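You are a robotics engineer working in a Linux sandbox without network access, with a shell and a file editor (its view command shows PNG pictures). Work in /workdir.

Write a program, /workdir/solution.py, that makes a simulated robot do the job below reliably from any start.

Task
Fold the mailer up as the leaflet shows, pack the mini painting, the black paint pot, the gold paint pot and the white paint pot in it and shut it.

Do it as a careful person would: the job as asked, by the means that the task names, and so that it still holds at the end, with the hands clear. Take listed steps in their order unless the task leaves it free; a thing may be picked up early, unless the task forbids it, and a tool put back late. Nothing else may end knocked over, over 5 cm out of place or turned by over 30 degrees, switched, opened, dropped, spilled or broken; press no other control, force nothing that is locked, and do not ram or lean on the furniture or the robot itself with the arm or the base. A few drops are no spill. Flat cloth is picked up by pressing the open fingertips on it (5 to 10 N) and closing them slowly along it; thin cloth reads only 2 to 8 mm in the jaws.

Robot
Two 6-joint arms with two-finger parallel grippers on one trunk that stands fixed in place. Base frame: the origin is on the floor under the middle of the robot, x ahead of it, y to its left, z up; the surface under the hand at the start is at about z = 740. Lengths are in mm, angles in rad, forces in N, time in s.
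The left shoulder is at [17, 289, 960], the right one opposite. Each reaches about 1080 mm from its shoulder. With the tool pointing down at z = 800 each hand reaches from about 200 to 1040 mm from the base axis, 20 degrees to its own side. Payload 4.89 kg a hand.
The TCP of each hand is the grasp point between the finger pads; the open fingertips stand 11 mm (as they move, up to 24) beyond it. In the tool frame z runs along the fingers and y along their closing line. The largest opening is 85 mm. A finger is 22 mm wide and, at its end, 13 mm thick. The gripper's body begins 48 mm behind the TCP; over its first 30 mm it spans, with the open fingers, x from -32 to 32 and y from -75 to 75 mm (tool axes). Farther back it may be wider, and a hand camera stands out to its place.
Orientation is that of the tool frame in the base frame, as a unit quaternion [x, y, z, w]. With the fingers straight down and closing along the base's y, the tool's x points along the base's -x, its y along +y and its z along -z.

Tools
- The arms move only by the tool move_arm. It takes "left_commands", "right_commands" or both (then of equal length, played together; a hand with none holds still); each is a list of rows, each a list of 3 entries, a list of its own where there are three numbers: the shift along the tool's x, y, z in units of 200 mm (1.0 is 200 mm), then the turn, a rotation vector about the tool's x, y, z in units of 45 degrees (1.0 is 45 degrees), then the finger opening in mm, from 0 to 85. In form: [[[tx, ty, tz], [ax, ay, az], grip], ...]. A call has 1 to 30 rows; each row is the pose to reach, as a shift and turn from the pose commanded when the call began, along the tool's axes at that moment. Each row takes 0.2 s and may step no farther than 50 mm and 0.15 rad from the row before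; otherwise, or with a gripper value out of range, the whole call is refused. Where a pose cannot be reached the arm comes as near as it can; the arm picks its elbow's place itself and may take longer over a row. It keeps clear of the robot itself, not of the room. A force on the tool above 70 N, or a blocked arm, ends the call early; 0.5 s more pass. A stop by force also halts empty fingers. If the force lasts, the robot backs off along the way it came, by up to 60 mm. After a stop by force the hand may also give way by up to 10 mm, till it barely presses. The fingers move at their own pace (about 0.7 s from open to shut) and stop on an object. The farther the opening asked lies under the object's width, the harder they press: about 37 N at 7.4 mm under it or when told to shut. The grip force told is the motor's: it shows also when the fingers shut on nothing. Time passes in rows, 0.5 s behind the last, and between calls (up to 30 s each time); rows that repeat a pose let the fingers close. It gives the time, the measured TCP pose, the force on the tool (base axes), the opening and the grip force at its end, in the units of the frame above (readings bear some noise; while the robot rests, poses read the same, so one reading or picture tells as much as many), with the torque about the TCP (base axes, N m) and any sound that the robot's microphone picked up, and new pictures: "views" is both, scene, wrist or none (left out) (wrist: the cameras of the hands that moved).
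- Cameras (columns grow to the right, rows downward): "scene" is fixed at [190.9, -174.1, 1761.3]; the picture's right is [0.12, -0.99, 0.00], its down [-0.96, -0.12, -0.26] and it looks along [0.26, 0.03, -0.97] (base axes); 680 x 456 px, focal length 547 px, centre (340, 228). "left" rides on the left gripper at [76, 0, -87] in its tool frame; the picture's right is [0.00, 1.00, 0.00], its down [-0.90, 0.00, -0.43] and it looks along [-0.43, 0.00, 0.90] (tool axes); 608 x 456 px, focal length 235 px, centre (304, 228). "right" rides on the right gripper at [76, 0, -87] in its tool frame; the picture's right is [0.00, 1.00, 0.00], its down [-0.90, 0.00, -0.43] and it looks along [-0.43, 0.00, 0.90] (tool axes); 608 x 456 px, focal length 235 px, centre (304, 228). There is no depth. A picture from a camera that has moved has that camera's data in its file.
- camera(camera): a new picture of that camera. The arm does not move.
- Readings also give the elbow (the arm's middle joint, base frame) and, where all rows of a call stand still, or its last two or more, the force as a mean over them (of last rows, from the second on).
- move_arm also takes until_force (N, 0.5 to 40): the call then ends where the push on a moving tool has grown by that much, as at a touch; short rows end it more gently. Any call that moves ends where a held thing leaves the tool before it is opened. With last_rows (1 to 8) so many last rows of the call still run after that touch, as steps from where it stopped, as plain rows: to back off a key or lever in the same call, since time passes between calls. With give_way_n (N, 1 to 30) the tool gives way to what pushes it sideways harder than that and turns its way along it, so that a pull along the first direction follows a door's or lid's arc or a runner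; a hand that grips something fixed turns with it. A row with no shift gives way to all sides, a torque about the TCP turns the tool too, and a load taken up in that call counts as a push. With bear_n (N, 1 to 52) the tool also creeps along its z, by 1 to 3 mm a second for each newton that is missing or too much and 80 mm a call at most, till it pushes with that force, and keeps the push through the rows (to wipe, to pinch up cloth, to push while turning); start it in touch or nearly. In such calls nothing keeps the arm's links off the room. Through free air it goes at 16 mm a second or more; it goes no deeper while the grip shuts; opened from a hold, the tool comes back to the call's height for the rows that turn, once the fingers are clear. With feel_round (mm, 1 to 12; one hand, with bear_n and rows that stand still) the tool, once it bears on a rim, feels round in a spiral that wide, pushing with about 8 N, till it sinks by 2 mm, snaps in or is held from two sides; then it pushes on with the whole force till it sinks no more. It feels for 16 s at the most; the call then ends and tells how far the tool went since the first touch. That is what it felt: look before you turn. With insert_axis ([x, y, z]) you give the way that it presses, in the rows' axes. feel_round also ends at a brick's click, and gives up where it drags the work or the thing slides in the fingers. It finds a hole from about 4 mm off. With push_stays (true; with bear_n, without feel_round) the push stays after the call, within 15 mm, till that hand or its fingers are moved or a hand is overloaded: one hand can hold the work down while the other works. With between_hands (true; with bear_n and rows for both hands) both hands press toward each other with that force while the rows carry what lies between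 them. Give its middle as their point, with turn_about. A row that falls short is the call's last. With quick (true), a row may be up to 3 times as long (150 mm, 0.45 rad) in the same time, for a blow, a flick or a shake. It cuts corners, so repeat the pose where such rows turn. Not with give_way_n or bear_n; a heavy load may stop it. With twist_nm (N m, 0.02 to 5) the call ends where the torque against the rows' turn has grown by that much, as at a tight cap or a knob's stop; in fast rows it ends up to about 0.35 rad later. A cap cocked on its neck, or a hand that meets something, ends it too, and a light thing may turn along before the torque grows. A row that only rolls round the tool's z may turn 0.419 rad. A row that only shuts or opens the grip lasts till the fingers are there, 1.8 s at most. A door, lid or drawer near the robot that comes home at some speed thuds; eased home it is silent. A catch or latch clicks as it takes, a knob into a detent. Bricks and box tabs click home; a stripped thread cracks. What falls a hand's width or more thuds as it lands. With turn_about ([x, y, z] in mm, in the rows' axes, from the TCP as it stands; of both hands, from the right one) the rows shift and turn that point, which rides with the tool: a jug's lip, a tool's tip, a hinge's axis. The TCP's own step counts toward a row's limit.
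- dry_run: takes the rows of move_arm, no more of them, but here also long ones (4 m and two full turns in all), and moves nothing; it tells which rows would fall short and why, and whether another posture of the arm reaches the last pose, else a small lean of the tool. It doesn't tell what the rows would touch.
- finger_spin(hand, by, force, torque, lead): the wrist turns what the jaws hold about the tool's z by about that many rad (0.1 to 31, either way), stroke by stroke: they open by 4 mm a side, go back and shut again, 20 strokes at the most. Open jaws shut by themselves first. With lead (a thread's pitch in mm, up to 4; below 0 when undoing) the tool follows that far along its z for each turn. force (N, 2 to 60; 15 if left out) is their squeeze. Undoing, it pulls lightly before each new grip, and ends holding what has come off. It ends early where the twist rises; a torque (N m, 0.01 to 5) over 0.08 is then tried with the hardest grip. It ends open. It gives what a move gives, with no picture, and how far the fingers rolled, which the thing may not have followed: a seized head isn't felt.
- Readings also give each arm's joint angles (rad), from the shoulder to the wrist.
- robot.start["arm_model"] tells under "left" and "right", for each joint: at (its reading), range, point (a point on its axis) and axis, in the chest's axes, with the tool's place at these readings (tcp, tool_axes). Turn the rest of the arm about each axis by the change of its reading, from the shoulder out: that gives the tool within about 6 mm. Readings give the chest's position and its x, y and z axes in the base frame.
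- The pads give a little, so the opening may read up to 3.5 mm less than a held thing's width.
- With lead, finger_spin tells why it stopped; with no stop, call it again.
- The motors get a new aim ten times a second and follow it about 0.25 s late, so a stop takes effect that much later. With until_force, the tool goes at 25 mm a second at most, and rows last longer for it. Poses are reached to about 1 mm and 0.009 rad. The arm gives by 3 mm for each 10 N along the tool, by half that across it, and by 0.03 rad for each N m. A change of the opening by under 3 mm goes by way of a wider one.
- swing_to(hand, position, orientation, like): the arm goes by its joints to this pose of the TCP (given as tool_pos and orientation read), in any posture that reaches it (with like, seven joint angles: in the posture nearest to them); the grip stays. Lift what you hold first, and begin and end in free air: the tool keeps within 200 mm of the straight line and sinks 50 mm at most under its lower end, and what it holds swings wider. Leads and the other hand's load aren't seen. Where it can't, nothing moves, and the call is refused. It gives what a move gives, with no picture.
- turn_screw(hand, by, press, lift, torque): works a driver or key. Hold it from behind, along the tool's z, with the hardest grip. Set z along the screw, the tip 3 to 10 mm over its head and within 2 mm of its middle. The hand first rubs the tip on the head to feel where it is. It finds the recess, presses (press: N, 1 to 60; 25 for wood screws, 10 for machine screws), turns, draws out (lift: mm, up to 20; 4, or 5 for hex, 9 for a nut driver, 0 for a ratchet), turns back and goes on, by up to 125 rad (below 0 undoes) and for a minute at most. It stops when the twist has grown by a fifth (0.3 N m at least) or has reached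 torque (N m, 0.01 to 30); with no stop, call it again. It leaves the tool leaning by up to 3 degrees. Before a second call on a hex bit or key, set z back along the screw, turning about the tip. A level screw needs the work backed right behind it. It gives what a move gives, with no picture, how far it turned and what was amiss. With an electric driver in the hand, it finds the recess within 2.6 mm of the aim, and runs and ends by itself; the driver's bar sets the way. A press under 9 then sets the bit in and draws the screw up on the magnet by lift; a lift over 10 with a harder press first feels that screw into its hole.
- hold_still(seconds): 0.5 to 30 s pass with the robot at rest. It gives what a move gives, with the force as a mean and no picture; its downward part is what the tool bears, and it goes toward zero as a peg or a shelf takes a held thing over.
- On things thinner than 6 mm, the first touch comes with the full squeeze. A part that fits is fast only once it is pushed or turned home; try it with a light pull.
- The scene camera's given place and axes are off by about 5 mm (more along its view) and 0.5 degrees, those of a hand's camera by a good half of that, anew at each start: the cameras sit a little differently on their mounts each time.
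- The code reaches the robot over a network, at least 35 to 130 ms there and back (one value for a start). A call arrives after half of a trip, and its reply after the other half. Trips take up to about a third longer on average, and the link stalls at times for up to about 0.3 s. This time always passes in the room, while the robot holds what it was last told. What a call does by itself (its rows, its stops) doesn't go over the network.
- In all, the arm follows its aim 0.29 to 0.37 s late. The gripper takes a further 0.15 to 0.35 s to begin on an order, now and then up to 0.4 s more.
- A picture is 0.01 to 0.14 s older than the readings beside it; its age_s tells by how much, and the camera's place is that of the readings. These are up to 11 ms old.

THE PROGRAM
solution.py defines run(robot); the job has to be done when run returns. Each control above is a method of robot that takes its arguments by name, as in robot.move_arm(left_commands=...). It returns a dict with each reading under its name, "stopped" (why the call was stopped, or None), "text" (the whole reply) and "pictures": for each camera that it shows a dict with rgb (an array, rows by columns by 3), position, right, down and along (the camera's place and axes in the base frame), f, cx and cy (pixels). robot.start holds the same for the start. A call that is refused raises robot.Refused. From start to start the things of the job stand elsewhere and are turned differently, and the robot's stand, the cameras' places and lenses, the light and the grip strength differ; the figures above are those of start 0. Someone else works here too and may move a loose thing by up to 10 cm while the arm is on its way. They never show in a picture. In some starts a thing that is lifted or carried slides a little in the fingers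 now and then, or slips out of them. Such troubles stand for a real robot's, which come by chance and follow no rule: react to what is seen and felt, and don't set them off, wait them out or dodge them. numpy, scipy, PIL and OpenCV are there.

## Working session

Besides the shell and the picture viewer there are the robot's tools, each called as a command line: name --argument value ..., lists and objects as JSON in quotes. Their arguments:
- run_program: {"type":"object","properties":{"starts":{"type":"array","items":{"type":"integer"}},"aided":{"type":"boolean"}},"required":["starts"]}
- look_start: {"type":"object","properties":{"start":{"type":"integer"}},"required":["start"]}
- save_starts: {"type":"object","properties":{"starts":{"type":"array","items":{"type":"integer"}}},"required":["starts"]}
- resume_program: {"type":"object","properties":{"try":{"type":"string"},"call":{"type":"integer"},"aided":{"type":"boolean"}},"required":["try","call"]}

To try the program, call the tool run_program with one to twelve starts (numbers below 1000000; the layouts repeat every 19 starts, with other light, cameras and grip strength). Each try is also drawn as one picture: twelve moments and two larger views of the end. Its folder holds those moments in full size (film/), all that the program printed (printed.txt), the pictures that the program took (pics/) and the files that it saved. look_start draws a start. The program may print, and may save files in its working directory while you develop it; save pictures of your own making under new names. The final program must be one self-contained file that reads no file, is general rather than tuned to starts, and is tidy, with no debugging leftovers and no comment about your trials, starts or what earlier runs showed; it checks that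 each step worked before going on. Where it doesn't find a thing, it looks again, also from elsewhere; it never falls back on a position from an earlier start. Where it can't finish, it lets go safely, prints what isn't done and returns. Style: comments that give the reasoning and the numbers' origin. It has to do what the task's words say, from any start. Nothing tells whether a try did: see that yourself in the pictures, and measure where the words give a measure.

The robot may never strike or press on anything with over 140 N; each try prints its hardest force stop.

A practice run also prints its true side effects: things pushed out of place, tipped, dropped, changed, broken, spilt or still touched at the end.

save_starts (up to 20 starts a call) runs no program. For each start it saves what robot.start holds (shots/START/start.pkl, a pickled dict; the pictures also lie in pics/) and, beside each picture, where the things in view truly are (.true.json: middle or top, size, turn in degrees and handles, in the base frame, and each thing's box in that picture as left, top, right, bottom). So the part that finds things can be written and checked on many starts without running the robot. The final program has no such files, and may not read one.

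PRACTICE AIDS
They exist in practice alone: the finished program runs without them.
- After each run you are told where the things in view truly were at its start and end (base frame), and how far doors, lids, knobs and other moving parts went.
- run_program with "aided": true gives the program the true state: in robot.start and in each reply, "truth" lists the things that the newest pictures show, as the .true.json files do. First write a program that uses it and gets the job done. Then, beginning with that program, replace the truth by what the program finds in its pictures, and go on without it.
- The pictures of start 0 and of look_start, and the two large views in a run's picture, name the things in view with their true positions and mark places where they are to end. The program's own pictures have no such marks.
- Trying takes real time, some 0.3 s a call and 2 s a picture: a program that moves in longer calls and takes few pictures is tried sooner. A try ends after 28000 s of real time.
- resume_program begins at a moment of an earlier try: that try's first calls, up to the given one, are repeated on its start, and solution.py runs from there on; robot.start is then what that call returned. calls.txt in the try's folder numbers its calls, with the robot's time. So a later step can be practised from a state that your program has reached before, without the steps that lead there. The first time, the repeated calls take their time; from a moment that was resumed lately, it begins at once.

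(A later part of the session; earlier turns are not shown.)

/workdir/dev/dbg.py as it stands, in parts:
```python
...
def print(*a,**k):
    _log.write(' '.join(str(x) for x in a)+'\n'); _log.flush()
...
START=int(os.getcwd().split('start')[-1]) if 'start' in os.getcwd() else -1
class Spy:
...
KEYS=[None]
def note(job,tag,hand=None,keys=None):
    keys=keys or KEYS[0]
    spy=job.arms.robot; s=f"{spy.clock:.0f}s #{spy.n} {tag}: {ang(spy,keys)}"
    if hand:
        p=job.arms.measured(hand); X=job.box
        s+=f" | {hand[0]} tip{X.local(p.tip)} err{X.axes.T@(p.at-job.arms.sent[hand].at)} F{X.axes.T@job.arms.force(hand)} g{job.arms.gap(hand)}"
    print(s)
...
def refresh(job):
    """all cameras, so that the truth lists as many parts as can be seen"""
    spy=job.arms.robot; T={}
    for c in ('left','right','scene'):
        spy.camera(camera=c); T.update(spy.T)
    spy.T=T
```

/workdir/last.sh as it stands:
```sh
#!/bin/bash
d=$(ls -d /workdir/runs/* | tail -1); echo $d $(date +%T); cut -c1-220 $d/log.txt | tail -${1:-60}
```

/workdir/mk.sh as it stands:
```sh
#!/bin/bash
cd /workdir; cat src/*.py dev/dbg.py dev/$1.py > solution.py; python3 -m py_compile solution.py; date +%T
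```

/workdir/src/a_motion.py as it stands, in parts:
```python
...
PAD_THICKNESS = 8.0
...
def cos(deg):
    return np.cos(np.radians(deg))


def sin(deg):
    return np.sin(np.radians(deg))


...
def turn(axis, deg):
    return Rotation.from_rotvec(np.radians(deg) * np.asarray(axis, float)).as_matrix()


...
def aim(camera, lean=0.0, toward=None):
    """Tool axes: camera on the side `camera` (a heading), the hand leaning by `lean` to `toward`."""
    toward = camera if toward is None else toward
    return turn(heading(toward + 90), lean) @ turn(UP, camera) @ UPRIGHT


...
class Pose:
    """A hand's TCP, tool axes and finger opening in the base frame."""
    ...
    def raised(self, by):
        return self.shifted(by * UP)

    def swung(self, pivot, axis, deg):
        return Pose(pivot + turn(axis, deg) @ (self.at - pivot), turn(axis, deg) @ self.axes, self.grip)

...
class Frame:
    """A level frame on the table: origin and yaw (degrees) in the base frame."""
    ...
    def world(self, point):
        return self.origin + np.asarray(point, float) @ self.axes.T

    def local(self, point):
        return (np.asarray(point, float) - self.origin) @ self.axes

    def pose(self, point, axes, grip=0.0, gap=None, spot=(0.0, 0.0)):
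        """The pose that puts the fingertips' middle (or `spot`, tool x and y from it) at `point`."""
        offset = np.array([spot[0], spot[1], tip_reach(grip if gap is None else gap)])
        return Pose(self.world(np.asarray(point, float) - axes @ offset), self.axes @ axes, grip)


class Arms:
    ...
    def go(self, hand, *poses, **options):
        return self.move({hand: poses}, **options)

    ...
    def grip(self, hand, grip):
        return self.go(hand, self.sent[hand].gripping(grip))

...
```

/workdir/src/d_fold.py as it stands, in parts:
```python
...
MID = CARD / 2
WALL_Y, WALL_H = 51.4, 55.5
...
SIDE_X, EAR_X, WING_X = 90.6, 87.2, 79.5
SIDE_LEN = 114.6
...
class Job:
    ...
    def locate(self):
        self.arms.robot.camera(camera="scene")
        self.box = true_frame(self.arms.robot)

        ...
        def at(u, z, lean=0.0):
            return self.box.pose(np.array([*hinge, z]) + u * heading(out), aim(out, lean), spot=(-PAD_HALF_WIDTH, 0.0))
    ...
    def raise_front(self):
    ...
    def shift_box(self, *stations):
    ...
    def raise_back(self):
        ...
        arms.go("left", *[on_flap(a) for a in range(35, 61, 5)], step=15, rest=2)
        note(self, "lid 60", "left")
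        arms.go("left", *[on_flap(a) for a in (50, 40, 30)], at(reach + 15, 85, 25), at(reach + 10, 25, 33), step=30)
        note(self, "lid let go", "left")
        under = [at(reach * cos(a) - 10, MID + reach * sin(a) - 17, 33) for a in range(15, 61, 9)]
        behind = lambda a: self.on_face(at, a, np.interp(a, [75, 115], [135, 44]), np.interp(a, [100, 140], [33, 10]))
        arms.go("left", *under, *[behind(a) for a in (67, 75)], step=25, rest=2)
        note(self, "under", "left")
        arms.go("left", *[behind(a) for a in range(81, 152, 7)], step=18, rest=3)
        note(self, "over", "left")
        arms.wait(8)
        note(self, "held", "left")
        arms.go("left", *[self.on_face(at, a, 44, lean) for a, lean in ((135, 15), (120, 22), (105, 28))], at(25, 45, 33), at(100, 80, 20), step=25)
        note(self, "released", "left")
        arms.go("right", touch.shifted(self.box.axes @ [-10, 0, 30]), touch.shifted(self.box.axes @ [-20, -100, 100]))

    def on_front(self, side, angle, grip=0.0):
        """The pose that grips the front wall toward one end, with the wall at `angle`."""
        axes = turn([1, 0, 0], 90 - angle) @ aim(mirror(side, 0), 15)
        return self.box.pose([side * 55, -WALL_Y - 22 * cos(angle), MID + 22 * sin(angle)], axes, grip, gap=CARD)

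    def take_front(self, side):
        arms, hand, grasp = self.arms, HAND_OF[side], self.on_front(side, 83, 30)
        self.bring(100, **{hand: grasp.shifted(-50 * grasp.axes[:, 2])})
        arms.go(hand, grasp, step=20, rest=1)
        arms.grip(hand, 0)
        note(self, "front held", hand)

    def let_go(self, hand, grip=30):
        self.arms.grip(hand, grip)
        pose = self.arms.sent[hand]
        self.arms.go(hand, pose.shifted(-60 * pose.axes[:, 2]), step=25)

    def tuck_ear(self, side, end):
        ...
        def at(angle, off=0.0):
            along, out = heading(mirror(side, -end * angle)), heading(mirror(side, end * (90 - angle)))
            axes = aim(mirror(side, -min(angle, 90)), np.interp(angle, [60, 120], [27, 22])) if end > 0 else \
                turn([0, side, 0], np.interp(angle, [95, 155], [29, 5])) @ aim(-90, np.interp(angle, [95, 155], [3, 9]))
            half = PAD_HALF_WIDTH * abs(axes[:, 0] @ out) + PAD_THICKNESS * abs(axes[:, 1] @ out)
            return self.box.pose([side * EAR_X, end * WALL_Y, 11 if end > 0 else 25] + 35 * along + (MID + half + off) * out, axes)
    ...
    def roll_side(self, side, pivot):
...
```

resume_program --try "027_start13" --call 87 --aided true

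```text
start 13: the program ran to its end; ended at 268 s after 36 calls; force stops 0; side effects: mailer front is still touched; picture: runs/028_start13/film.png
truly, at the start (base frame, mm): mailer middle [538.0, 237.0, 741.0], turned -95.0 degrees; mini painting middle [524.0, -117.0, 754.0], turned 170.0 degrees; mailer inside top [542.0, 237.0, 743.0], turned -95.0 degrees; black paint pot middle [631.0, -82.0, 758.0], turned 158.0 degrees; gold paint pot middle [612.0, -157.0, 758.0], turned 167.0 degrees; white paint pot middle [593.0, -233.0, 758.0], turned 176.0 degrees; mailer left back ear middle [625.0, 340.0, 741.0], turned to 0.0 degrees (shut 90.0, open 0.0); mailer left outer wall middle [548.0, 355.0, 741.0], turned to -0.0 degrees (shut 90.0, open 0.0); mailer left wall top middle [551.0, 386.0, 741.0], turned to -0.0 degrees (shut 90.0, open 0.0); mailer left inner wall middle [553.0, 416.0, 741.0], turned to -0.0 degrees (shut 90.0, open 0.0); mailer left lid wing middle [703.0, 322.0, 741.0], turned to 0.0 degrees (shut 90.0, open 0.0); mailer back wall middle [617.0, 230.0, 741.0], turned to -0.0 degrees (shut 90.0, open 0.0); mailer left front ear middle [470.0, 353.0, 741.0], turned to -0.0 degrees (shut 90.0, open 0.0); mailer lid middle [694.0, 223.0, 741.0], turned to -0.0 degrees (shut 90.0, open 0.0); mailer front wall middle [460.0, 244.0, 741.0], turned to 0.0 degrees (shut 90.0, open 0.0); mailer tuck flap middle [767.0, 217.0, 741.0], turned to -0.0 degrees (shut 90.0, open 0.0)
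truly, at the end (base frame, mm): mailer middle [499.0, 311.0, 743.0], turned -90.0 degrees; mini painting middle [524.0, -117.0, 754.0], turned 170.0 degrees; mailer inside top [503.0, 311.0, 744.0], turned -90.0 degrees; black paint pot middle [631.0, -82.0, 758.0], turned 158.0 degrees; gold paint pot middle [612.0, -157.0, 758.0], turned 167.0 degrees; white paint pot middle [593.0, -233.0, 758.0], turned 176.0 degrees; mailer right front ear middle [466.0, 219.0, 770.0], turned to 78.7 degrees (shut 90.0, open 0.0); mailer front wall middle [444.0, 310.0, 770.0], turned to 82.9 degrees (shut 90.0, open 0.0); mailer left inner wall middle [498.0, 411.0, 805.0], turned to 62.2 degrees (shut 90.0, open 0.0); mailer left wall top middle [498.0, 435.0, 791.0], turned to 41.6 degrees (shut 90.0, open 0.0); mailer left front ear middle [466.0, 398.0, 772.0], turned to 89.0 degrees (shut 90.0, open 0.0); mailer right outer wall middle [499.0, 192.0, 742.0], turned to 0.8 degrees (shut 90.0, open 0.0); mailer right back ear middle [533.0, 227.0, 771.0], turned to 98.4 degrees (shut 90.0, open 0.0); mailer left outer wall middle [498.0, 419.0, 765.0], turned to 51.6 degrees (shut 90.0, open 0.0); mailer left lid wing middle [562.0, 410.0, 848.0], turned to 0.6 degrees (shut 90.0, open 0.0); mailer right wall top middle [500.0, 162.0, 742.0], turned to 1.0 degrees (shut 90.0, open 0.0)
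truly, parts that move: mailer left back ear turns from 90 (shut) to 0 (open) degrees: 0 at the start, -6.4 to 163.5 on the way, 89.1 at the end; mailer left outer wall turns from 90 (shut) to 0 (open) degrees: -0 at the start, -0 to 92.2 on the way, 51.6 at the end; mailer left wall top turns from 90 (shut) to 0 (open) degrees: -0 at the start, -0 to 76.1 on the way, 41.6 at the end; mailer left inner wall turns from 90 (shut) to 0 (open) degrees: -0 at the start, -0 to 110.1 on the way, 62.2 at the end; mailer left lid wing turns from 90 (shut) to 0 (open) degrees: 0 at the start, 0 to 0.7 on the way, 0.6 at the end; mailer back wall turns from 90 (shut) to 0 (open) degrees: -0 at the start, -0 to 86.5 on the way, 80.3 at the end; mailer left front ear turns from 90 (shut) to 0 (open) degrees: -0 at the start, -0.4 to 168.5 on the way, 89 at the end; mailer lid turns from 90 (shut) to 0 (open) degrees: -0 at the start, -0 to 5 on the way, 4.6 at the end
```

```bash
cd /workdir; ./last.sh 70
```

```text
/workdir/runs/028_start13 11:11:37
215s #3 ear 20: F=83 lfe=18 lbe=96 @[501 308 742]-91.0 t0 | l tip[-127.1  -53.9   25.7] err[-2.3 -1.2  0.6] F[ 0.7 -1.1 -0.5] g0.1
216s #4 ear 40: F=83 lfe=38 lbe=96 @[501 308 742]-91.0 t0 | l tip[-125.5  -41.2   25.9] err[-2.4 -1.4  0.9] F[-0.1 -0.4 -0.8] g0.1
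218s #5 ear 90: F=83 lfe=87 lbe=96 @[500 308 742]-90.0 t0 | l tip[-98.1 -17.9  25.9] err[-2.2 -1.4  0.9] F[-0.8 -0.5 -0.1] g0.1
220s #6 ear 170: F=83 B=80 lfe=168 lbe=96 @[500 309 742]-90.0 t0 | l tip[-56.4 -33.   25.4] err[-1.4 -1.   0.4] F[-0.4  0.7  0.2] g0.1
226s #7 ear held: F=83 B=80 lfe=168 lbe=96 @[500 309 742]-90.0 t0 | l tip[-56.4 -33.   25.4] err[-1.4 -1.   0.4] F[-0.1  0.6  0.1] g0.1
228s #8 ear free: F=83 lfe=99 lbe=96 @[500 309 742]-90.0 t0 | l tip[-120.9  -24.    25. ] err[-2.7 -0.6  0. ] F[ 0.1  0.3 -1.1] g0.1
228s #11 ears: F=83 lfe=99 rfe=79 lbe=96 rbe=98 @[500 309 742]-90.0 t0
234s #13 tilted: F=79 B=80 lo=1 lt=1 li=-0 @[500 308 756]-90.0 t7 | r tip[ 58.1 -54.   37.1] err[-0.6  0.3 -1. ] F[ 0.2 -0.  -0.4] g2.6
235s #14 under: F=79 B=80 lo=1 lt=1 li=-0 @[500 308 756]-90.0 t7 | l tip[-203.2  -21.9   10. ] err[-2.9 -1.9  0.9] F[-0.7 -0.5  1.1] g0.1
237s #15 lowered: F=83 B=80 lfe=99 lo=11 lt=6 li=5 @[500 309 742]-90.0 t1 | r tip[ 55.2 -54.9  24.9] err[-0.4 -0.7  0.4] F[0.1 0.3 1. ] g3.3
238s #16 side 40: F=83 lfe=99 lbe=96 lo=29 lt=10 li=9 @[500 309 742]-90.0 t0 | l tip[-179.8  -21.4   51.2] err[-2.2 -1.4 -0.9] F[-0.3 -1.   0.5] g0.1
242s #17 side up: F=83 lfe=99 lbe=96 lo=85 lt=6 li=5 @[499 310 742]-90.0 t0 | l tip[-104.3  -22.    98.9] err[-1.5 -2.1 -0.6] F[-0.7 -0.   0. ] g0.1
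242s #17 side up: F=83 lfe=99 lbe=96 lo=85 lt=6 li=5 @[499 310 742]-90.0 t0 | r tip[ 55.1 -55.   24.8] err[-0.7 -0.7  0.3] F[-0.1 -0.   2.2] g3.0
244s #18 side free: F=83 B=80 lo=42 lt=1 li=1 @[499 310 742]-90.0 t0 | l tip[-214.7  -21.    81.2] err[ 0.8 -1.1  0. ] F[-0.1  0.5  0.3] g0.1
248s #19 pusher: F=83 B=80 lo=42 lt=1 li=1 @[499 310 742]-90.0 t0 | l tip[-241.1  -15.2   50.4] err[-1.4 -1.2  0.3] F[ 1.1  0.7 -0.7] g43.7
251s #20 pushed up: F=83 lfe=99 lbe=96 lo=89 lt=5 li=4 @[499 310 742]-90.0 t0 | l tip[-122.7  -16.3  100.2] err[-1.2 -2.3 -0.5] F[-0.4  0.1  0. ] g43.7
254s #21 pushed over: F=83 lfe=109 lbe=102 lo=92 lt=76 li=16 @[499 309 742]-90.0 t0 | l tip[-73.3 -14.4  58.8] err[-0.6 -0.4 -0.3] F[-1.1  0.   2.7] g43.7
256s #22 pushed down 1: F=83 lfe=101 lbe=99 lo=91 lt=75 li=49 @[500 309 742]-90.0 t0 | l tip[-73.3  -8.7  38.4] err[-0.8 -0.6  0.3] F[ 0.1 -0.1  2.3] g43.7
258s #23 pushed down 2: F=83 B=80 lfe=98 lbe=96 lo=91 lt=74 li=66 @[499 310 742]-90.0 t0 | l tip[-73.5  -4.   20.3] err[-1.  -0.9  0.2] F[ 0.6 -0.1  1.6] g43.7
259s #24 pinch: F=83 lfe=90 lbe=90 lo=88 lt=75 li=78 @[499 310 742]-90.0 t0 | l tip[-78.1  -3.6  16.9] err[-1.1 -0.5  0.9] F[ 0.7 -0.4  1.4] g32.1
260s #25 pinch: F=83 lfe=90 lbe=89 lo=89 lt=75 li=91 @[499 310 742]-90.0 t0 | l tip[-84.1  -3.6  16.3] err[-1.7 -0.5  0.3] F[ 1.9  0.  -0.1] g21.0
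   STOP 26 stopped in row 3 (left hand): the held thing left the tool; the commanded pose is now the measured one
262s #27 pinch: F=83 lfe=90 lbe=90 lo=90 lt=70 li=109 @[499 310 742]-90.0 t0 | l tip[-88.2  -3.3  15.8] err[-0.2 -0.2 -0.2] F[-0.7  0.1  0.2] g10.8
264s #28 pinched: F=83 lfe=90 lbe=90 lo=90 lt=70 li=110 @[499 309 742]-90.0 t0 | l tip[-88.2  -3.8  14.9] err[-0.9 -0.8  0.9] F[-2.8  0.6  1.4] g9.2
264s #31 rolled: F=83 lfe=90 lbe=90 lo=90 lt=70 li=110 @[499 309 742]-90.0 t0
268s #36 end: F=83 lfe=89 lo=52 lt=42 li=62 @[499 311 743]-90.0 t1
```

```bash
cd /workdir; cat > dev/m4.py <<'EOF'
def run(robot):
    spy=Spy(robot); job=Job(spy); arms=job.arms
    job.locate(); arms.sent['right'].grip=0; arms.sent['left'].grip=0
    try:
        KEYS[0]='F B lfe lbe lo lt li'
        p=arms.sent['left']
        for d in (2,4,6,8,10):
            arms.go('left',p.raised(-d),rest=1); note(job,'down %d'%d,'left')
            if arms.heard: print(arms.reply['text']); break
        refresh(job); note(job,'rolled')
        arms.grip('left',40); arms.go('left',arms.sent['left'].raised(80),job.box.pose([-100,-40,100],aim(-90,15),70),rest=2); refresh(job)
        note(job,'end')
    except Trouble as e: print('TROUBLE',e)
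    except robot.Refused as e: print('REFUSED',e)
EOF
./mk.sh m4
```

```text
11:11:56
```

resume_program --try "028_start13" --call 115 --aided true

```text
start 13: the program ran to its end; ended at 274 s after 14 calls; force stops 0; side effects: mailer front is still touched; picture: runs/029_start13/film.png
truly, at the start (base frame, mm): mailer middle [538.0, 237.0, 741.0], turned -95.0 degrees; mini painting middle [524.0, -117.0, 754.0], turned 170.0 degrees; mailer inside top [542.0, 237.0, 743.0], turned -95.0 degrees; black paint pot middle [631.0, -82.0, 758.0], turned 158.0 degrees; gold paint pot middle [612.0, -157.0, 758.0], turned 167.0 degrees; white paint pot middle [593.0, -233.0, 758.0], turned 176.0 degrees; mailer left back ear middle [625.0, 340.0, 741.0], turned to 0.0 degrees (shut 90.0, open 0.0); mailer left outer wall middle [548.0, 355.0, 741.0], turned to -0.0 degrees (shut 90.0, open 0.0); mailer left wall top middle [551.0, 386.0, 741.0], turned to -0.0 degrees (shut 90.0, open 0.0); mailer left inner wall middle [553.0, 416.0, 741.0], turned to -0.0 degrees (shut 90.0, open 0.0); mailer left lid wing middle [703.0, 322.0, 741.0], turned to 0.0 degrees (shut 90.0, open 0.0); mailer back wall middle [617.0, 230.0, 741.0], turned to -0.0 degrees (shut 90.0, open 0.0); mailer left front ear middle [470.0, 353.0, 741.0], turned to -0.0 degrees (shut 90.0, open 0.0); mailer lid middle [694.0, 223.0, 741.0], turned to -0.0 degrees (shut 90.0, open 0.0); mailer front wall middle [460.0, 244.0, 741.0], turned to 0.0 degrees (shut 90.0, open 0.0); mailer tuck flap middle [767.0, 217.0, 741.0], turned to -0.0 degrees (shut 90.0, open 0.0)
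truly, at the end (base frame, mm): mailer middle [499.0, 310.0, 742.0], turned -90.0 degrees; mini painting middle [524.0, -117.0, 754.0], turned 170.0 degrees; mailer inside top [503.0, 310.0, 743.0], turned -90.0 degrees; black paint pot middle [631.0, -82.0, 758.0], turned 158.0 degrees; gold paint pot middle [612.0, -157.0, 758.0], turned 167.0 degrees; white paint pot middle [593.0, -233.0, 758.0], turned 176.0 degrees; mailer right front ear middle [466.0, 218.0, 770.0], turned to 78.7 degrees (shut 90.0, open 0.0); mailer front wall middle [444.0, 310.0, 769.0], turned to 83.0 degrees (shut 90.0, open 0.0); mailer left inner wall middle [498.0, 409.0, 801.0], turned to 65.0 degrees (shut 90.0, open 0.0); mailer left wall top middle [498.0, 435.0, 788.0], turned to 42.0 degrees (shut 90.0, open 0.0); mailer left front ear middle [466.0, 397.0, 770.0], turned to 89.1 degrees (shut 90.0, open 0.0); mailer right outer wall middle [499.0, 191.0, 742.0], turned to 0.8 degrees (shut 90.0, open 0.0); mailer right back ear middle [533.0, 226.0, 771.0], turned to 98.4 degrees (shut 90.0, open 0.0); mailer left outer wall middle [498.0, 418.0, 763.0], turned to 51.5 degrees (shut 90.0, open 0.0); mailer left lid wing middle [562.0, 409.0, 846.0], turned to 0.6 degrees (shut 90.0, open 0.0); mailer left back ear middle [532.0, 398.0, 771.0], turned to 87.1 degrees (shut 90.0, open 0.0)
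truly, parts that move: mailer left back ear turns from 90 (shut) to 0 (open) degrees: 0 at the start, 0 to 102.1 on the way, 87.1 at the end; mailer left outer wall turns from 90 (shut) to 0 (open) degrees: -0 at the start, -0 to 92.2 on the way, 51.5 at the end; mailer left wall top turns from 90 (shut) to 0 (open) degrees: -0 at the start, -0 to 76.3 on the way, 42 at the end; mailer left inner wall turns from 90 (shut) to 0 (open) degrees: -0 at the start, -0 to 110.2 on the way, 65 at the end; mailer left lid wing turns from 90 (shut) to 0 (open) degrees: 0 at the start, 0 to 0.7 on the way, 0.6 at the end; mailer back wall turns from 90 (shut) to 0 (open) degrees: -0 at the start, -0 to 80.3 on the way, 80.3 at the end; mailer left front ear turns from 90 (shut) to 0 (open) degrees: -0 at the start, -0.4 to 168.5 on the way, 89.1 at the end; mailer lid turns from 90 (shut) to 0 (open) degrees: -0 at the start, -0 to -0 on the way, -0 at the end
```

```bash
cd /workdir; ./last.sh 70 | grep -v "joint\|elbow\|chest\|orientation\|torque"
```

```text
/workdir/runs/029_start13 11:15:57
265s #2 down 2: F=83 lfe=90 lbe=90 lo=90 lt=70 li=110 @[499 309 742]-90.0 t0 | l tip[-88.1  -1.9  15.4] err[0. 0. 2.] F[-0.1 -1.7 13.9] g9.2
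266s #3 down 4: F=83 lfe=90 lbe=90 lo=90 lt=70 li=110 @[499 309 742]-90.0 t0 | l tip[-88.1  -1.9  15.3] err[0.  0.  3.9] F[ 0.3  1.  14.4] g9.2
267s #4 down 6: F=83 lfe=90 lbe=90 lo=90 lt=70 li=110 @[499 309 742]-90.0 t0 | l tip[-88.2  -1.9  15.3] err[-0.1  0.   5.9] F[ 0.1  0.3 19.9] g9.2
268s #5 down 8: F=83 lfe=90 lbe=90 lo=90 lt=70 li=110 @[499 309 742]-90.0 t0 | l tip[-88.1  -1.8  15.3] err[ 0.1 -0.   7.9] F[-1.1 -0.4 24.3] g9.2
269s #6 down 10: F=83 lfe=90 lbe=90 lo=90 lt=70 li=110 @[499 309 742]-90.0 t0 | l tip[-88.   -1.8  15.2] err[ 0.2 -0.   9.8] F[-1.1 -4.6 34. ] g9.2
269s #9 rolled: F=83 lfe=90 lbe=90 lo=90 lt=70 li=110 @[499 309 742]-90.0 t0
274s #14 end: F=83 lfe=89 lbe=87 lo=52 lt=42 li=65 @[499 310 742]-90.0 t0
```

```bash
cd /workdir; cat > dev/m4.py <<'EOF'
def run(robot):
    spy=Spy(robot); job=Job(spy); arms=job.arms; self=job
    job.locate(); arms.sent['right'].grip=0; arms.sent['left'].grip=0
    side=-1; hand='left'
    def see(tag): 
        rep=arms.reply; refresh(job); note(job,tag,hand)
    try:
        KEYS[0]='F B lfe lbe lo lt li'
        arms.go('right',arms.sent['right'].swung(job.box.world([0,-WALL_Y,MID]),job.box.axes@[-1,0,0],7),rest=1)
        def pusher(x, z, y=-14.0, gap=43.0, roll=0):
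            return self.box.pose([side * x, y, z], turn([0,side,0],-roll)@aim(-90, 12), gap, spot=(0,side*(PAD_THICKNESS+gap/2)))
        print(pusher(50,50).axes, job.box.local(pusher(50,50).tip))
        arms.go(hand, pusher(SIDE_X + SIDE_LEN + 5, 50))
        arms.go(hand, *[pusher(SIDE_X + SIDE_LEN * cos(a) + MID, SIDE_LEN * sin(a) - 14) for a in range(34, 91, 8)], step=18, rest=2)
        see("pushed up")
        arms.go(hand, *[pusher(EAR_X + 44 * cos(a) + 3 * sin(a), 57 + 44 * sin(a) - 2 * cos(a)) for a in range(100, 171, 10)], step=12, rest=2)
        see("pushed over")
        arms.go(hand, pusher(68,62), step=8, rest=2); see('near 62')
        arms.go(hand, pusher(68,58), step=8, rest=2); see('near 58')
        arms.go(hand, pusher(68,55), step=8, rest=2); see('near 55')
        arms.go(hand, pusher(45, 45, -10), pusher(43, 38, -8), step=8, rest=2); see("pushed down 1")
        arms.go(hand, pusher(43, 28, -3), step=8, rest=2); see("pushed down 2")
        for gap,z in ((32,24),(24,21),(18,18),(14,15),(11,12),(8,9)):
            arms.go(hand, pusher(SIDE_X + MID + 2 - gap - PAD_THICKNESS, z, -3, gap, 5), rest=1); see('pinch %d'%gap)
            if arms.heard: print(arms.reply['text']); break
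        arms.grip('left',40); arms.go('left',arms.sent['left'].raised(80),job.box.pose([-100,-40,100],aim(-90,15),70),rest=2); refresh(job)
        note(job,'end')
    except Trouble as e: print('TROUBLE',e)
    except robot.Refused as e: print('REFUSED',e)
EOF
./mk.sh m4; python3 -c "
exec(open('/workdir/src/a_motion.py').read())
print(aim(-90,12).round(2))"
```

```text
11:16:51
[[ 0.   -1.    0.  ]
 [-0.98 -0.    0.21]
 [-0.21 -0.   -0.98]]
```

resume_program --try "028_start13" --call 105 --aided true

```text
start 13: the program ran to its end; ended at 283 s after 62 calls; force stops 0; side effects: mailer front is still touched; picture: runs/030_start13/film.png
truly, at the start (base frame, mm): mailer middle [538.0, 237.0, 741.0], turned -95.0 degrees; mini painting middle [524.0, -117.0, 754.0], turned 170.0 degrees; mailer inside top [542.0, 237.0, 743.0], turned -95.0 degrees; black paint pot middle [631.0, -82.0, 758.0], turned 158.0 degrees; gold paint pot middle [612.0, -157.0, 758.0], turned 167.0 degrees; white paint pot middle [593.0, -233.0, 758.0], turned 176.0 degrees; mailer left back ear middle [625.0, 340.0, 741.0], turned to 0.0 degrees (shut 90.0, open 0.0); mailer left outer wall middle [548.0, 355.0, 741.0], turned to -0.0 degrees (shut 90.0, open 0.0); mailer left wall top middle [551.0, 386.0, 741.0], turned to -0.0 degrees (shut 90.0, open 0.0); mailer left inner wall middle [553.0, 416.0, 741.0], turned to -0.0 degrees (shut 90.0, open 0.0); mailer left lid wing middle [703.0, 322.0, 741.0], turned to 0.0 degrees (shut 90.0, open 0.0); mailer back wall middle [617.0, 230.0, 741.0], turned to -0.0 degrees (shut 90.0, open 0.0); mailer left front ear middle [470.0, 353.0, 741.0], turned to -0.0 degrees (shut 90.0, open 0.0); mailer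 lid middle [694.0, 223.0, 741.0], turned to -0.0 degrees (shut 90.0, open 0.0); mailer front wall middle [460.0, 244.0, 741.0], turned to 0.0 degrees (shut 90.0, open 0.0); mailer tuck flap middle [767.0, 217.0, 741.0], turned to -0.0 degrees (shut 90.0, open 0.0)
truly, at the end (base frame, mm): mailer middle [500.0, 309.0, 742.0], turned -90.0 degrees; mini painting middle [524.0, -117.0, 754.0], turned 170.0 degrees; mailer inside top [504.0, 309.0, 743.0], turned -90.0 degrees; black paint pot middle [631.0, -82.0, 758.0], turned 158.0 degrees; gold paint pot middle [612.0, -157.0, 758.0], turned 167.0 degrees; white paint pot middle [593.0, -233.0, 758.0], turned 176.0 degrees; mailer right front ear middle [470.0, 218.0, 768.0], turned to 78.7 degrees (shut 90.0, open 0.0); mailer left inner wall middle [500.0, 413.0, 806.0], turned to 65.9 degrees (shut 90.0, open 0.0); mailer front wall middle [448.0, 310.0, 769.0], turned to 90.0 degrees (shut 90.0, open 0.0); mailer left wall top middle [500.0, 435.0, 788.0], turned to 30.5 degrees (shut 90.0, open 0.0); mailer left front ear middle [471.0, 397.0, 768.0], turned to 89.2 degrees (shut 90.0, open 0.0); mailer right back ear middle [532.0, 225.0, 770.0], turned to 98.4 degrees (shut 90.0, open 0.0); mailer right outer wall middle [500.0, 191.0, 742.0], turned to 0.7 degrees (shut 90.0, open 0.0); mailer left outer wall middle [500.0, 417.0, 763.0], turned to 51.8 degrees (shut 90.0, open 0.0); mailer left lid wing middle [560.0, 409.0, 847.0], turned to 0.6 degrees (shut 90.0, open 0.0); mailer right wall top middle [500.0, 160.0, 743.0], turned to 0.9 degrees (shut 90.0, open 0.0)
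truly, parts that move: mailer left back ear turns from 90 (shut) to 0 (open) degrees: 0 at the start, 0 to 125.3 on the way, 89.2 at the end; mailer left outer wall turns from 90 (shut) to 0 (open) degrees: -0 at the start, -0 to 90.8 on the way, 51.8 at the end; mailer left wall top turns from 90 (shut) to 0 (open) degrees: -0 at the start, -0 to 90.1 on the way, 30.5 at the end; mailer left inner wall turns from 90 (shut) to 0 (open) degrees: -0 at the start, -0 to 119.1 on the way, 65.9 at the end; mailer left lid wing turns from 90 (shut) to 0 (open) degrees: 0 at the start, 0 to 0.7 on the way, 0.6 at the end; mailer back wall turns from 90 (shut) to 0 (open) degrees: -0 at the start, -0 to 80 on the way, 79.6 at the end; mailer left front ear turns from 90 (shut) to 0 (open) degrees: -0 at the start, -0.4 to 168.5 on the way, 89.2 at the end; mailer lid turns from 90 (shut) to 0 (open) degrees: -0 at the start, -0 to -0 on the way, -0 at the end
```

```bash
cd /workdir; ./last.sh 70 | grep -v "joint\|elbow\|chest\|orientation\|torque"
```

```text
/workdir/runs/030_start13 11:21:18
[[-1.  -0.   0.2]
 [-0.   1.   0. ]
 [-0.2 -0.  -1. ]] [-79.5 -14.   50. ]
252s #7 pushed up: F=90 lfe=99 lbe=96 lo=88 lt=5 li=4 @[499 310 742]-90.0 t0 | l tip[-122.   -12.3   98.7] err[-0.5  1.7 -2. ] F[-0.3 -0.1  0.3] g43.7
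255s #11 pushed over: F=90 lfe=100 lbe=96 lo=91 lt=71 li=12 @[499 310 742]-90.0 t0 | l tip[-74.3 -13.5  66.7] err[-0.4  0.5 -0. ] F[-0.6  0.1  1.7] g43.7
258s #15 near 62: F=90 lfe=99 lbe=87 lo=69 lt=90 li=12 @[499 310 741]-90.0 t0 | l tip[-97.7 -13.7  63.4] err[-0.3  0.3  1.3] F[1.1 0.  5.2] g43.9
259s #19 near 58: F=90 lfe=99 lbe=86 lo=68 lt=84 li=22 @[499 310 742]-90.0 t0 | l tip[-98.2 -13.7  61.8] err[-0.9  0.3  3.6] F[ 2.4 -1.1 11.1] g44.7
261s #23 near 55: F=90 lfe=99 lbe=84 lo=68 lt=73 li=37 @[499 310 741]-90.0 t0 | l tip[-98.6 -13.7  60.1] err[-1.4  0.3  4.9] F[ 2.5 -0.9 13. ] g44.7
264s #27 pushed down 1: F=90 lfe=99 lbe=125 lo=90 lt=32 li=86 @[500 310 741]-90.0 t0 | l tip[-71.7  -9.5  45.4] err[ 0.6 -1.3  6.9] F[ 6.4 -9.3 19.1] g46.3
266s #31 pushed down 2: F=90 lfe=99 lbe=107 lo=89 lt=2 li=119 @[501 311 741]-90.0 t0 | l tip[-72.2  -7.5  39.2] err[ 0.3 -4.1 10.1] F[  7.3 -16.2  29.7] g50.4
   STOP 32 stopped in row 2 (left hand): the held thing left the tool; the commanded pose is now the measured one
269s #36 pinch 32: F=90 lfe=90 lbe=90 lo=90 lt=52 li=98 @[500 309 742]-90.0 t0 | l tip[-78.   -3.4  26.2] err[-0.1 -0.5  0. ] F[ 0.1 -0.4  1.3] g32.4
271s #40 pinch 24: F=90 lfe=90 lbe=89 lo=88 lt=56 li=103 @[500 310 742]-90.0 t0 | l tip[-82.7  -3.8  22.5] err[-0.8 -0.8 -0.5] F[-0.4  0.5  0.1] g27.4
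   STOP 41 stopped in row 2 (left hand): the held thing left the tool; the commanded pose is now the measured one
273s #45 pinch 18: F=90 lfe=92 lbe=91 lo=90 lt=59 li=110 @[500 309 742]-90.0 t0 | l tip[-84.6  -3.6  19.7] err[ 0.3 -0.5  0.2] F[-1.7  0.2 -0.4] g18.7
275s #49 pinch 14: F=90 lfe=91 lbe=91 lo=90 lt=62 li=114 @[500 309 741]-90.0 t0 | l tip[-86.4  -3.1  17.1] err[ 0.7 -0.1  0.7] F[-2.7 -0.1  3.5] g14.4
276s #53 pinch 11: F=90 lfe=90 lbe=90 lo=90 lt=63 li=116 @[500 309 742]-90.0 t0 | l tip[-87.5  -2.6  15. ] err[1.  0.3 1.9] F[-1.2 -0.5  4.8] g12.4
278s #57 pinch 8: F=90 lfe=90 lbe=90 lo=90 lt=64 li=116 @[500 309 742]-90.0 t0 | l tip[-88.   -2.4  13.4] err[1.7 0.5 3.4] F[ 0.6 -1.2 10.6] g11.6
282s #62 end: F=90 lfe=89 lo=52 lt=30 li=66 @[500 309 742]-90.0 t0
```

```bash
cd /workdir; python3 - <<'EOF'
s=open('src/d_fold.py').read()
s=s.replace("for a in range(81, 152, 7)]","for a in range(81, 167, 7)]")
s=s.replace("((135, 15), (120, 22), (105, 28))], at(25, 45, 33)","((150, 10), (135, 15), (120, 22), (105, 28))], at(25, 45, 33)")
a=s.index('        def pusher')
s=s[:a]+'''        def pusher(x, z, y=-14.0, gap=43.0, roll=0.0):
            """The pose with the inner finger's back at x and its tip at z."""
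            return self.box.pose([side * x, y, z], turn([0, side, 0], -roll) @ aim(-90, 12), gap, spot=(0, side * (PAD_THICKNESS + gap / 2)))
        def see(tag):
            refresh(self); note(self, tag, hand)
        if pivot > 100:
            arms.go(holder, self.on_front(-side, 90))
        arms.go(hand, pusher(SIDE_X + SIDE_LEN + 5, 50))
        arms.go(hand, *[pusher(SIDE_X + SIDE_LEN * cos(a) + MID, SIDE_LEN * sin(a) - 14) for a in range(34, 91, 8)], step=18, rest=2)
        arms.go(hand, *[pusher(EAR_X + 44 * cos(a) + 3 * sin(a), 57 + 44 * sin(a) - 2 * cos(a)) for a in range(100, 181, 10)], step=12, rest=2)
        see("pushed over")
        arms.go(hand, pusher(43, 38, -8), step=8, rest=2)
        see("pushed down 1")
        V = START // 19
        arms.heard = ""
        if V == 0:
            arms.go(hand, pusher(43, 28, -3), step=8, rest=2); see("pushed down 2")
            steps = ((32,24,5),(24,21,5),(18,18,5),(14,15,5),(11,12,5),(8,9,5))
        elif V == 1:
            arms.go(hand, pusher(43, 20, -3), step=8, rest=2); see("pushed down 2")
            steps = ((32,16,0),(21,16,0),(14,14,0),(10,12,0),(0,10,0))
        else:
            arms.go(hand, pusher(43, 30, -3), step=8, rest=2); see("pushed down 2")
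            steps = ((32,30,0),(24,28,0),(18,24,2),(14,19,4),(11,14,5),(8,9,5))
        for gap, z, roll in steps:
            arms.go(hand, pusher(SIDE_X + MID + 1 + roll / 5 - max(gap, 9) - PAD_THICKNESS, z, -3, gap, roll), rest=1)
            see("pinch %d" % gap)
            if arms.heard: break
'''
open('src/d_fold.py','w').write(s)
EOF
cat > dev/m1.py <<'EOF'
def run(robot):
    spy=Spy(robot); job=Job(spy); arms=job.arms
    job.locate()
    try:
        KEYS[0]='F'
        job.raise_front(); job.locate(); note(job,'front')
        arms.go('right',Pose([450,-150,920],aim(-90),0))
        job.shift_box(Frame([500,320,740],job.box.yaw),Frame([500,320,740],0),Frame([550,280,740],0))
        arms.go('left',job.box.pose([0,280,120],aim(90)))
        job.locate(); note(job,'A')
        KEYS[0]='F B Lid T'
        job.raise_back(); job.locate(); note(job,'back')
        arms.go('right',Pose([450,-100,920],aim(-90),0))
        arms.go('left',job.box.pose([-200,120,150],aim(150)),job.box.pose([-200,-60,150],aim(180)))
        job.shift_box(Frame([500,320,740],0),Frame([500,310,740],-90))
        arms.go('left',job.box.pose([-250,-30,150],aim(-90)))
        job.locate(); note(job,'B')
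        KEYS[0]='F B rfe rbe'
        job.take_front(-1)
        job.tuck_ear(1,1); job.tuck_ear(1,-1); refresh(job); note(job,'ears')
        job.take_front(1); job.let_go('left')
        KEYS[0]='F B lfe lbe'
        job.tuck_ear(-1,1); job.tuck_ear(-1,-1); refresh(job); note(job,'ears',keys='F B lfe lbe rfe rbe')
        KEYS[0]='F B lfe lbe lo lt li'
        job.roll_side(-1,205); refresh(job); note(job,'rolled')
        arms.grip('left',40); arms.go('left',arms.sent['left'].raised(80),job.box.pose([-100,-40,100],aim(-90,15),70),rest=2); refresh(job)
        note(job,'end')
    except Trouble as e: print('TROUBLE',e)
EOF
./mk.sh m1
```

```text
11:22:33
```

run_program --starts '[13,32,51]' --aided true

```text
start 13: the program ran to its end; ended at 273 s after 151 calls; force stops 0; side effects: mailer front is still touched; picture: runs/031_start13/film.png
truly, at the start (base frame, mm): mailer middle [538.0, 237.0, 741.0], turned -95.0 degrees; mini painting middle [524.0, -117.0, 754.0], turned 170.0 degrees; mailer inside top [542.0, 237.0, 743.0], turned -95.0 degrees; black paint pot middle [631.0, -82.0, 758.0], turned 158.0 degrees; gold paint pot middle [612.0, -157.0, 758.0], turned 167.0 degrees; white paint pot middle [593.0, -233.0, 758.0], turned 176.0 degrees; mailer left back ear middle [625.0, 340.0, 741.0], turned to 0.0 degrees (shut 90.0, open 0.0); mailer left outer wall middle [548.0, 355.0, 741.0], turned to -0.0 degrees (shut 90.0, open 0.0); mailer left wall top middle [551.0, 386.0, 741.0], turned to -0.0 degrees (shut 90.0, open 0.0); mailer left inner wall middle [553.0, 416.0, 741.0], turned to -0.0 degrees (shut 90.0, open 0.0); mailer left lid wing middle [703.0, 322.0, 741.0], turned to 0.0 degrees (shut 90.0, open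 0.0); mailer back wall middle [617.0, 230.0, 741.0], turned to -0.0 degrees (shut 90.0, open 0.0); mailer left front ear middle [470.0, 353.0, 741.0], turned to -0.0 degrees (shut 90.0, open 0.0); mailer lid middle [694.0, 223.0, 741.0], turned to -0.0 degrees (shut 90.0, open 0.0); mailer front wall middle [460.0, 244.0, 741.0], turned to 0.0 degrees (shut 90.0, open 0.0); mailer tuck flap middle [767.0, 217.0, 741.0], turned to -0.0 degrees (shut 90.0, open 0.0)
truly, at the end (base frame, mm): mailer middle [498.0, 310.0, 742.0], turned -90.0 degrees; mini painting middle [524.0, -117.0, 754.0], turned 170.0 degrees; mailer inside top [502.0, 310.0, 744.0], turned -90.0 degrees; black paint pot middle [631.0, -82.0, 758.0], turned 158.0 degrees; gold paint pot middle [612.0, -157.0, 758.0], turned 167.0 degrees; white paint pot middle [593.0, -233.0, 758.0], turned 176.0 degrees; mailer right front ear middle [468.0, 226.0, 768.0], turned to 98.8 degrees (shut 90.0, open 0.0); mailer front wall middle [446.0, 310.0, 769.0], turned to 90.5 degrees (shut 90.0, open 0.0); mailer left wall top middle [497.0, 397.0, 798.0], turned to 83.5 degrees (shut 90.0, open 0.0); mailer right outer wall middle [498.0, 191.0, 743.0], turned to 0.8 degrees (shut 90.0, open 0.0); mailer left front ear middle [468.0, 397.0, 768.0], turned to 89.4 degrees (shut 90.0, open 0.0); mailer left inner wall middle [497.0, 394.0, 771.0], turned to 95.7 degrees (shut 90.0, open 0.0); mailer left outer wall middle [497.0, 401.0, 770.0], turned to 89.5 degrees (shut 90.0, open 0.0); mailer right wall top middle [498.0, 160.0, 743.0], turned to 1.0 degrees (shut 90.0, open 0.0); mailer left lid wing middle [567.0, 409.0, 847.0], turned to 1.3 degrees (shut 90.0, open 0.0); mailer right lid wing middle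 [550.0, 221.0, 849.0], turned to 61.4 degrees (shut 90.0, open 0.0)
truly, parts that move: mailer left back ear turns from 90 (shut) to 0 (open) degrees: 0 at the start, -63.7 to 0.3 on the way, -45.6 at the end; mailer left outer wall turns from 90 (shut) to 0 (open) degrees: -0 at the start, -0.2 to 90.7 on the way, 89.5 at the end; mailer left wall top turns from 90 (shut) to 0 (open) degrees: -0 at the start, -0 to 99.6 on the way, 83.5 at the end; mailer left inner wall turns from 90 (shut) to 0 (open) degrees: -0 at the start, -0 to 109.8 on the way, 95.7 at the end; mailer left lid wing turns from 90 (shut) to 0 (open) degrees: 0 at the start, 0 to 1.8 on the way, 1.3 at the end; mailer back wall turns from 90 (shut) to 0 (open) degrees: -0 at the start, -0.1 to 158 on the way, 77.7 at the end; mailer left front ear turns from 90 (shut) to 0 (open) degrees: -0 at the start, -14.7 to 166.3 on the way, 89.4 at the end; mailer lid turns from 90 (shut) to 0 (open) degrees: -0 at the start, -2.8 to 17.6 on the way, 3 at the end

start 32: the program ran to its end; ended at 276 s after 149 calls; force stops 0; side effects: mailer front is still touched; picture: runs/031_start32/film.png
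truly, at the start (base frame, mm): mailer middle [538.0, 237.0, 741.0], turned -95.0 degrees; mini painting middle [524.0, -117.0, 754.0], turned 170.0 degrees; mailer inside top [542.0, 236.0, 743.0], turned -95.0 degrees; black paint pot middle [631.0, -82.0, 758.0], turned 158.0 degrees; gold paint pot middle [612.0, -158.0, 758.0], turned 167.0 degrees; white paint pot middle [593.0, -233.0, 758.0], turned 176.0 degrees; mailer front wall middle [460.0, 244.0, 741.0], turned to 0.0 degrees (shut 90.0, open 0.0); mailer back wall middle [617.0, 230.0, 741.0], turned to -0.0 degrees (shut 90.0, open 0.0); mailer right front ear middle [451.0, 134.0, 741.0], turned to -0.0 degrees (shut 90.0, open 0.0); mailer left front ear middle [470.0, 353.0, 741.0], turned to -0.0 degrees (shut 90.0, open 0.0); mailer right outer wall middle [528.0, 119.0, 741.0], turned to -0.0 degrees (shut 90.0, open 0.0); mailer left outer wall middle [548.0, 355.0, 741.0], turned to -0.0 degrees (shut 90.0, open 0.0); mailer right wall top middle [525.0, 88.0, 741.0], turned to -0.0 degrees (shut 90.0, open 0.0); mailer left wall top middle [551.0, 386.0, 741.0], turned to -0.0 degrees (shut 90.0, open 0.0); mailer right back ear middle [606.0, 121.0, 741.0], turned to 0.0 degrees (shut 90.0, open 0.0); mailer left back ear middle [625.0, 339.0, 741.0], turned to 0.0 degrees (shut 90.0, open 0.0)
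truly, at the end (base frame, mm): mailer middle [499.0, 312.0, 742.0], turned -90.0 degrees; mini painting middle [524.0, -117.0, 754.0], turned 170.0 degrees; mailer inside top [503.0, 312.0, 744.0], turned -90.0 degrees; black paint pot middle [631.0, -82.0, 758.0], turned 158.0 degrees; gold paint pot middle [612.0, -158.0, 758.0], turned 167.0 degrees; white paint pot middle [593.0, -233.0, 758.0], turned 176.0 degrees; mailer right front ear middle [470.0, 227.0, 768.0], turned to 97.5 degrees (shut 90.0, open 0.0); mailer front wall middle [447.0, 312.0, 769.0], turned to 91.0 degrees (shut 90.0, open 0.0); mailer left wall top middle [498.0, 400.0, 798.0], turned to 83.6 degrees (shut 90.0, open 0.0); mailer right outer wall middle [499.0, 194.0, 743.0], turned to 0.8 degrees (shut 90.0, open 0.0); mailer left front ear middle [470.0, 400.0, 768.0], turned to 89.6 degrees (shut 90.0, open 0.0); mailer left inner wall middle [498.0, 396.0, 772.0], turned to 95.6 degrees (shut 90.0, open 0.0); mailer left outer wall middle [498.0, 403.0, 770.0], turned to 89.5 degrees (shut 90.0, open 0.0); mailer left lid wing middle [558.0, 400.0, 850.0], turned to 65.5 degrees (shut 90.0, open 0.0); mailer right wall top middle [499.0, 163.0, 743.0], turned to 0.8 degrees (shut 90.0, open 0.0); mailer back wall middle [557.0, 312.0, 770.0], turned to 75.7 degrees (shut 90.0, open 0.0)
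truly, parts that move: mailer front wall turns from 90 (shut) to 0 (open) degrees: 0 at the start, 0 to 140.3 on the way, 91 at the end; mailer back wall turns from 90 (shut) to 0 (open) degrees: -0 at the start, -0 to 157.4 on the way, 75.7 at the end; mailer right front ear turns from 90 (shut) to 0 (open) degrees: -0 at the start, -11.6 to 165.9 on the way, 97.5 at the end; mailer left front ear turns from 90 (shut) to 0 (open) degrees: -0 at the start, -11.6 to 168.3 on the way, 89.6 at the end; mailer right outer wall turns from 90 (shut) to 0 (open) degrees: -0 at the start, -0.8 to 2.5 on the way, 0.8 at the end; mailer left outer wall turns from 90 (shut) to 0 (open) degrees: -0 at the start, -0.2 to 90.7 on the way, 89.5 at the end; mailer right wall top turns from 90 (shut) to 0 (open) degrees: -0 at the start, -0 to 0.8 on the way, 0.8 at the end; mailer left wall top turns from 90 (shut) to 0 (open) degrees: -0 at the start, -0 to 99.7 on the way, 83.6 at the end

start 51: the program ran to its end; ended at 270 s after 152 calls; force stops 0; side effects: mailer front is still touched; picture: runs/031_start51/film.png
truly, at the start (base frame, mm): mailer middle [538.0, 237.0, 741.0], turned -95.0 degrees; mini painting middle [524.0, -117.0, 754.0], turned 170.0 degrees; mailer inside top [542.0, 236.0, 743.0], turned -95.0 degrees; black paint pot middle [631.0, -82.0, 758.0], turned 158.0 degrees; gold paint pot middle [612.0, -158.0, 758.0], turned 167.0 degrees; white paint pot middle [593.0, -233.0, 758.0], turned 176.0 degrees; small goods board middle [563.0, -147.0, 743.0], turned 166.0 degrees; mailer left back ear middle [625.0, 339.0, 741.0], turned to 0.0 degrees (shut 90.0, open 0.0); mailer left lid wing middle [703.0, 322.0, 741.0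], turned to 0.0 degrees (shut 90.0, open 0.0); mailer left outer wall middle [548.0, 355.0, 741.0], turned to -0.0 degrees (shut 90.0, open 0.0); mailer left wall top middle [551.0, 386.0, 741.0], turned to -0.0 degrees (shut 90.0, open 0.0); mailer left inner wall middle [554.0, 415.0, 741.0], turned to -0.0 degrees (shut 90.0, open 0.0); mailer back wall middle [617.0, 230.0, 741.0], turned to -0.0 degrees (shut 90.0, open 0.0); mailer leaflet middle [836.0, -124.0, 873.0], turned -86.0 degrees; mailer lid middle [694.0, 223.0, 741.0], turned to -0.0 degrees (shut 90.0, open 0.0); mailer right inner wall middle [523.0, 58.0, 741.0], turned to -0.0 degrees (shut 90.0, open 0.0)
truly, at the end (base frame, mm): mailer middle [498.0, 310.0, 742.0], turned -90.0 degrees; mailer inside top [502.0, 310.0, 743.0], turned -90.0 degrees; black paint pot middle [631.0, -82.0, 758.0], turned 158.0 degrees; gold paint pot middle [612.0, -158.0, 758.0], turned 167.0 degrees; white paint pot middle [593.0, -233.0, 758.0], turned 176.0 degrees; mailer right front ear middle [469.0, 225.0, 768.0], turned to 97.9 degrees (shut 90.0, open 0.0); mailer front wall middle [447.0, 309.0, 769.0], turned to 90.1 degrees (shut 90.0, open 0.0); mailer left inner wall middle [498.0, 402.0, 804.0], turned to 39.0 degrees (shut 90.0, open 0.0); mailer left wall top middle [497.0, 428.0, 791.0], turned to 62.1 degrees (shut 90.0, open 0.0); mailer right outer wall middle [499.0, 191.0, 742.0], turned to 0.8 degrees (shut 90.0, open 0.0); mailer left front ear middle [469.0, 397.0, 768.0], turned to 88.9 degrees (shut 90.0, open 0.0); mailer left lid wing middle [547.0, 398.0, 848.0], turned to 64.8 degrees (shut 90.0, open 0.0); mailer left outer wall middle [497.0, 415.0, 765.0], turned to 57.4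 degrees (shut 90.0, open 0.0); mailer right wall top middle [499.0, 160.0, 742.0], turned to 0.8 degrees (shut 90.0, open 0.0); mailer right lid wing middle [549.0, 221.0, 847.0], turned to 61.6 degrees (shut 90.0, open 0.0); mailer back wall middle [555.0, 310.0, 769.0], turned to 78.5 degrees (shut 90.0, open 0.0)
truly, parts that move: mailer left back ear turns from 90 (shut) to 0 (open) degrees: 0 at the start, -62.8 to 0.3 on the way, -41 at the end; mailer left lid wing turns from 90 (shut) to 0 (open) degrees: 0 at the start, 0 to 90.1 on the way, 64.8 at the end; mailer left outer wall turns from 90 (shut) to 0 (open) degrees: -0 at the start, -0.2 to 90.7 on the way, 57.4 at the end; mailer left wall top turns from 90 (shut) to 0 (open) degrees: -0 at the start, -0 to 99.7 on the way, 62.1 at the end; mailer left inner wall turns from 90 (shut) to 0 (open) degrees: -0 at the start, -0 to 69 on the way, 39 at the end; mailer back wall turns from 90 (shut) to 0 (open) degrees: -0 at the start, -0.1 to 157.7 on the way, 78.5 at the end; mailer lid turns from 90 (shut) to 0 (open) degrees: -0 at the start, -1.5 to 24.2 on the way, 5.1 at the end; mailer right inner wall turns from 90 (shut) to 0 (open) degrees: -0 at the start, -0 to 0.5 on the way, 0.5 at the end
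```

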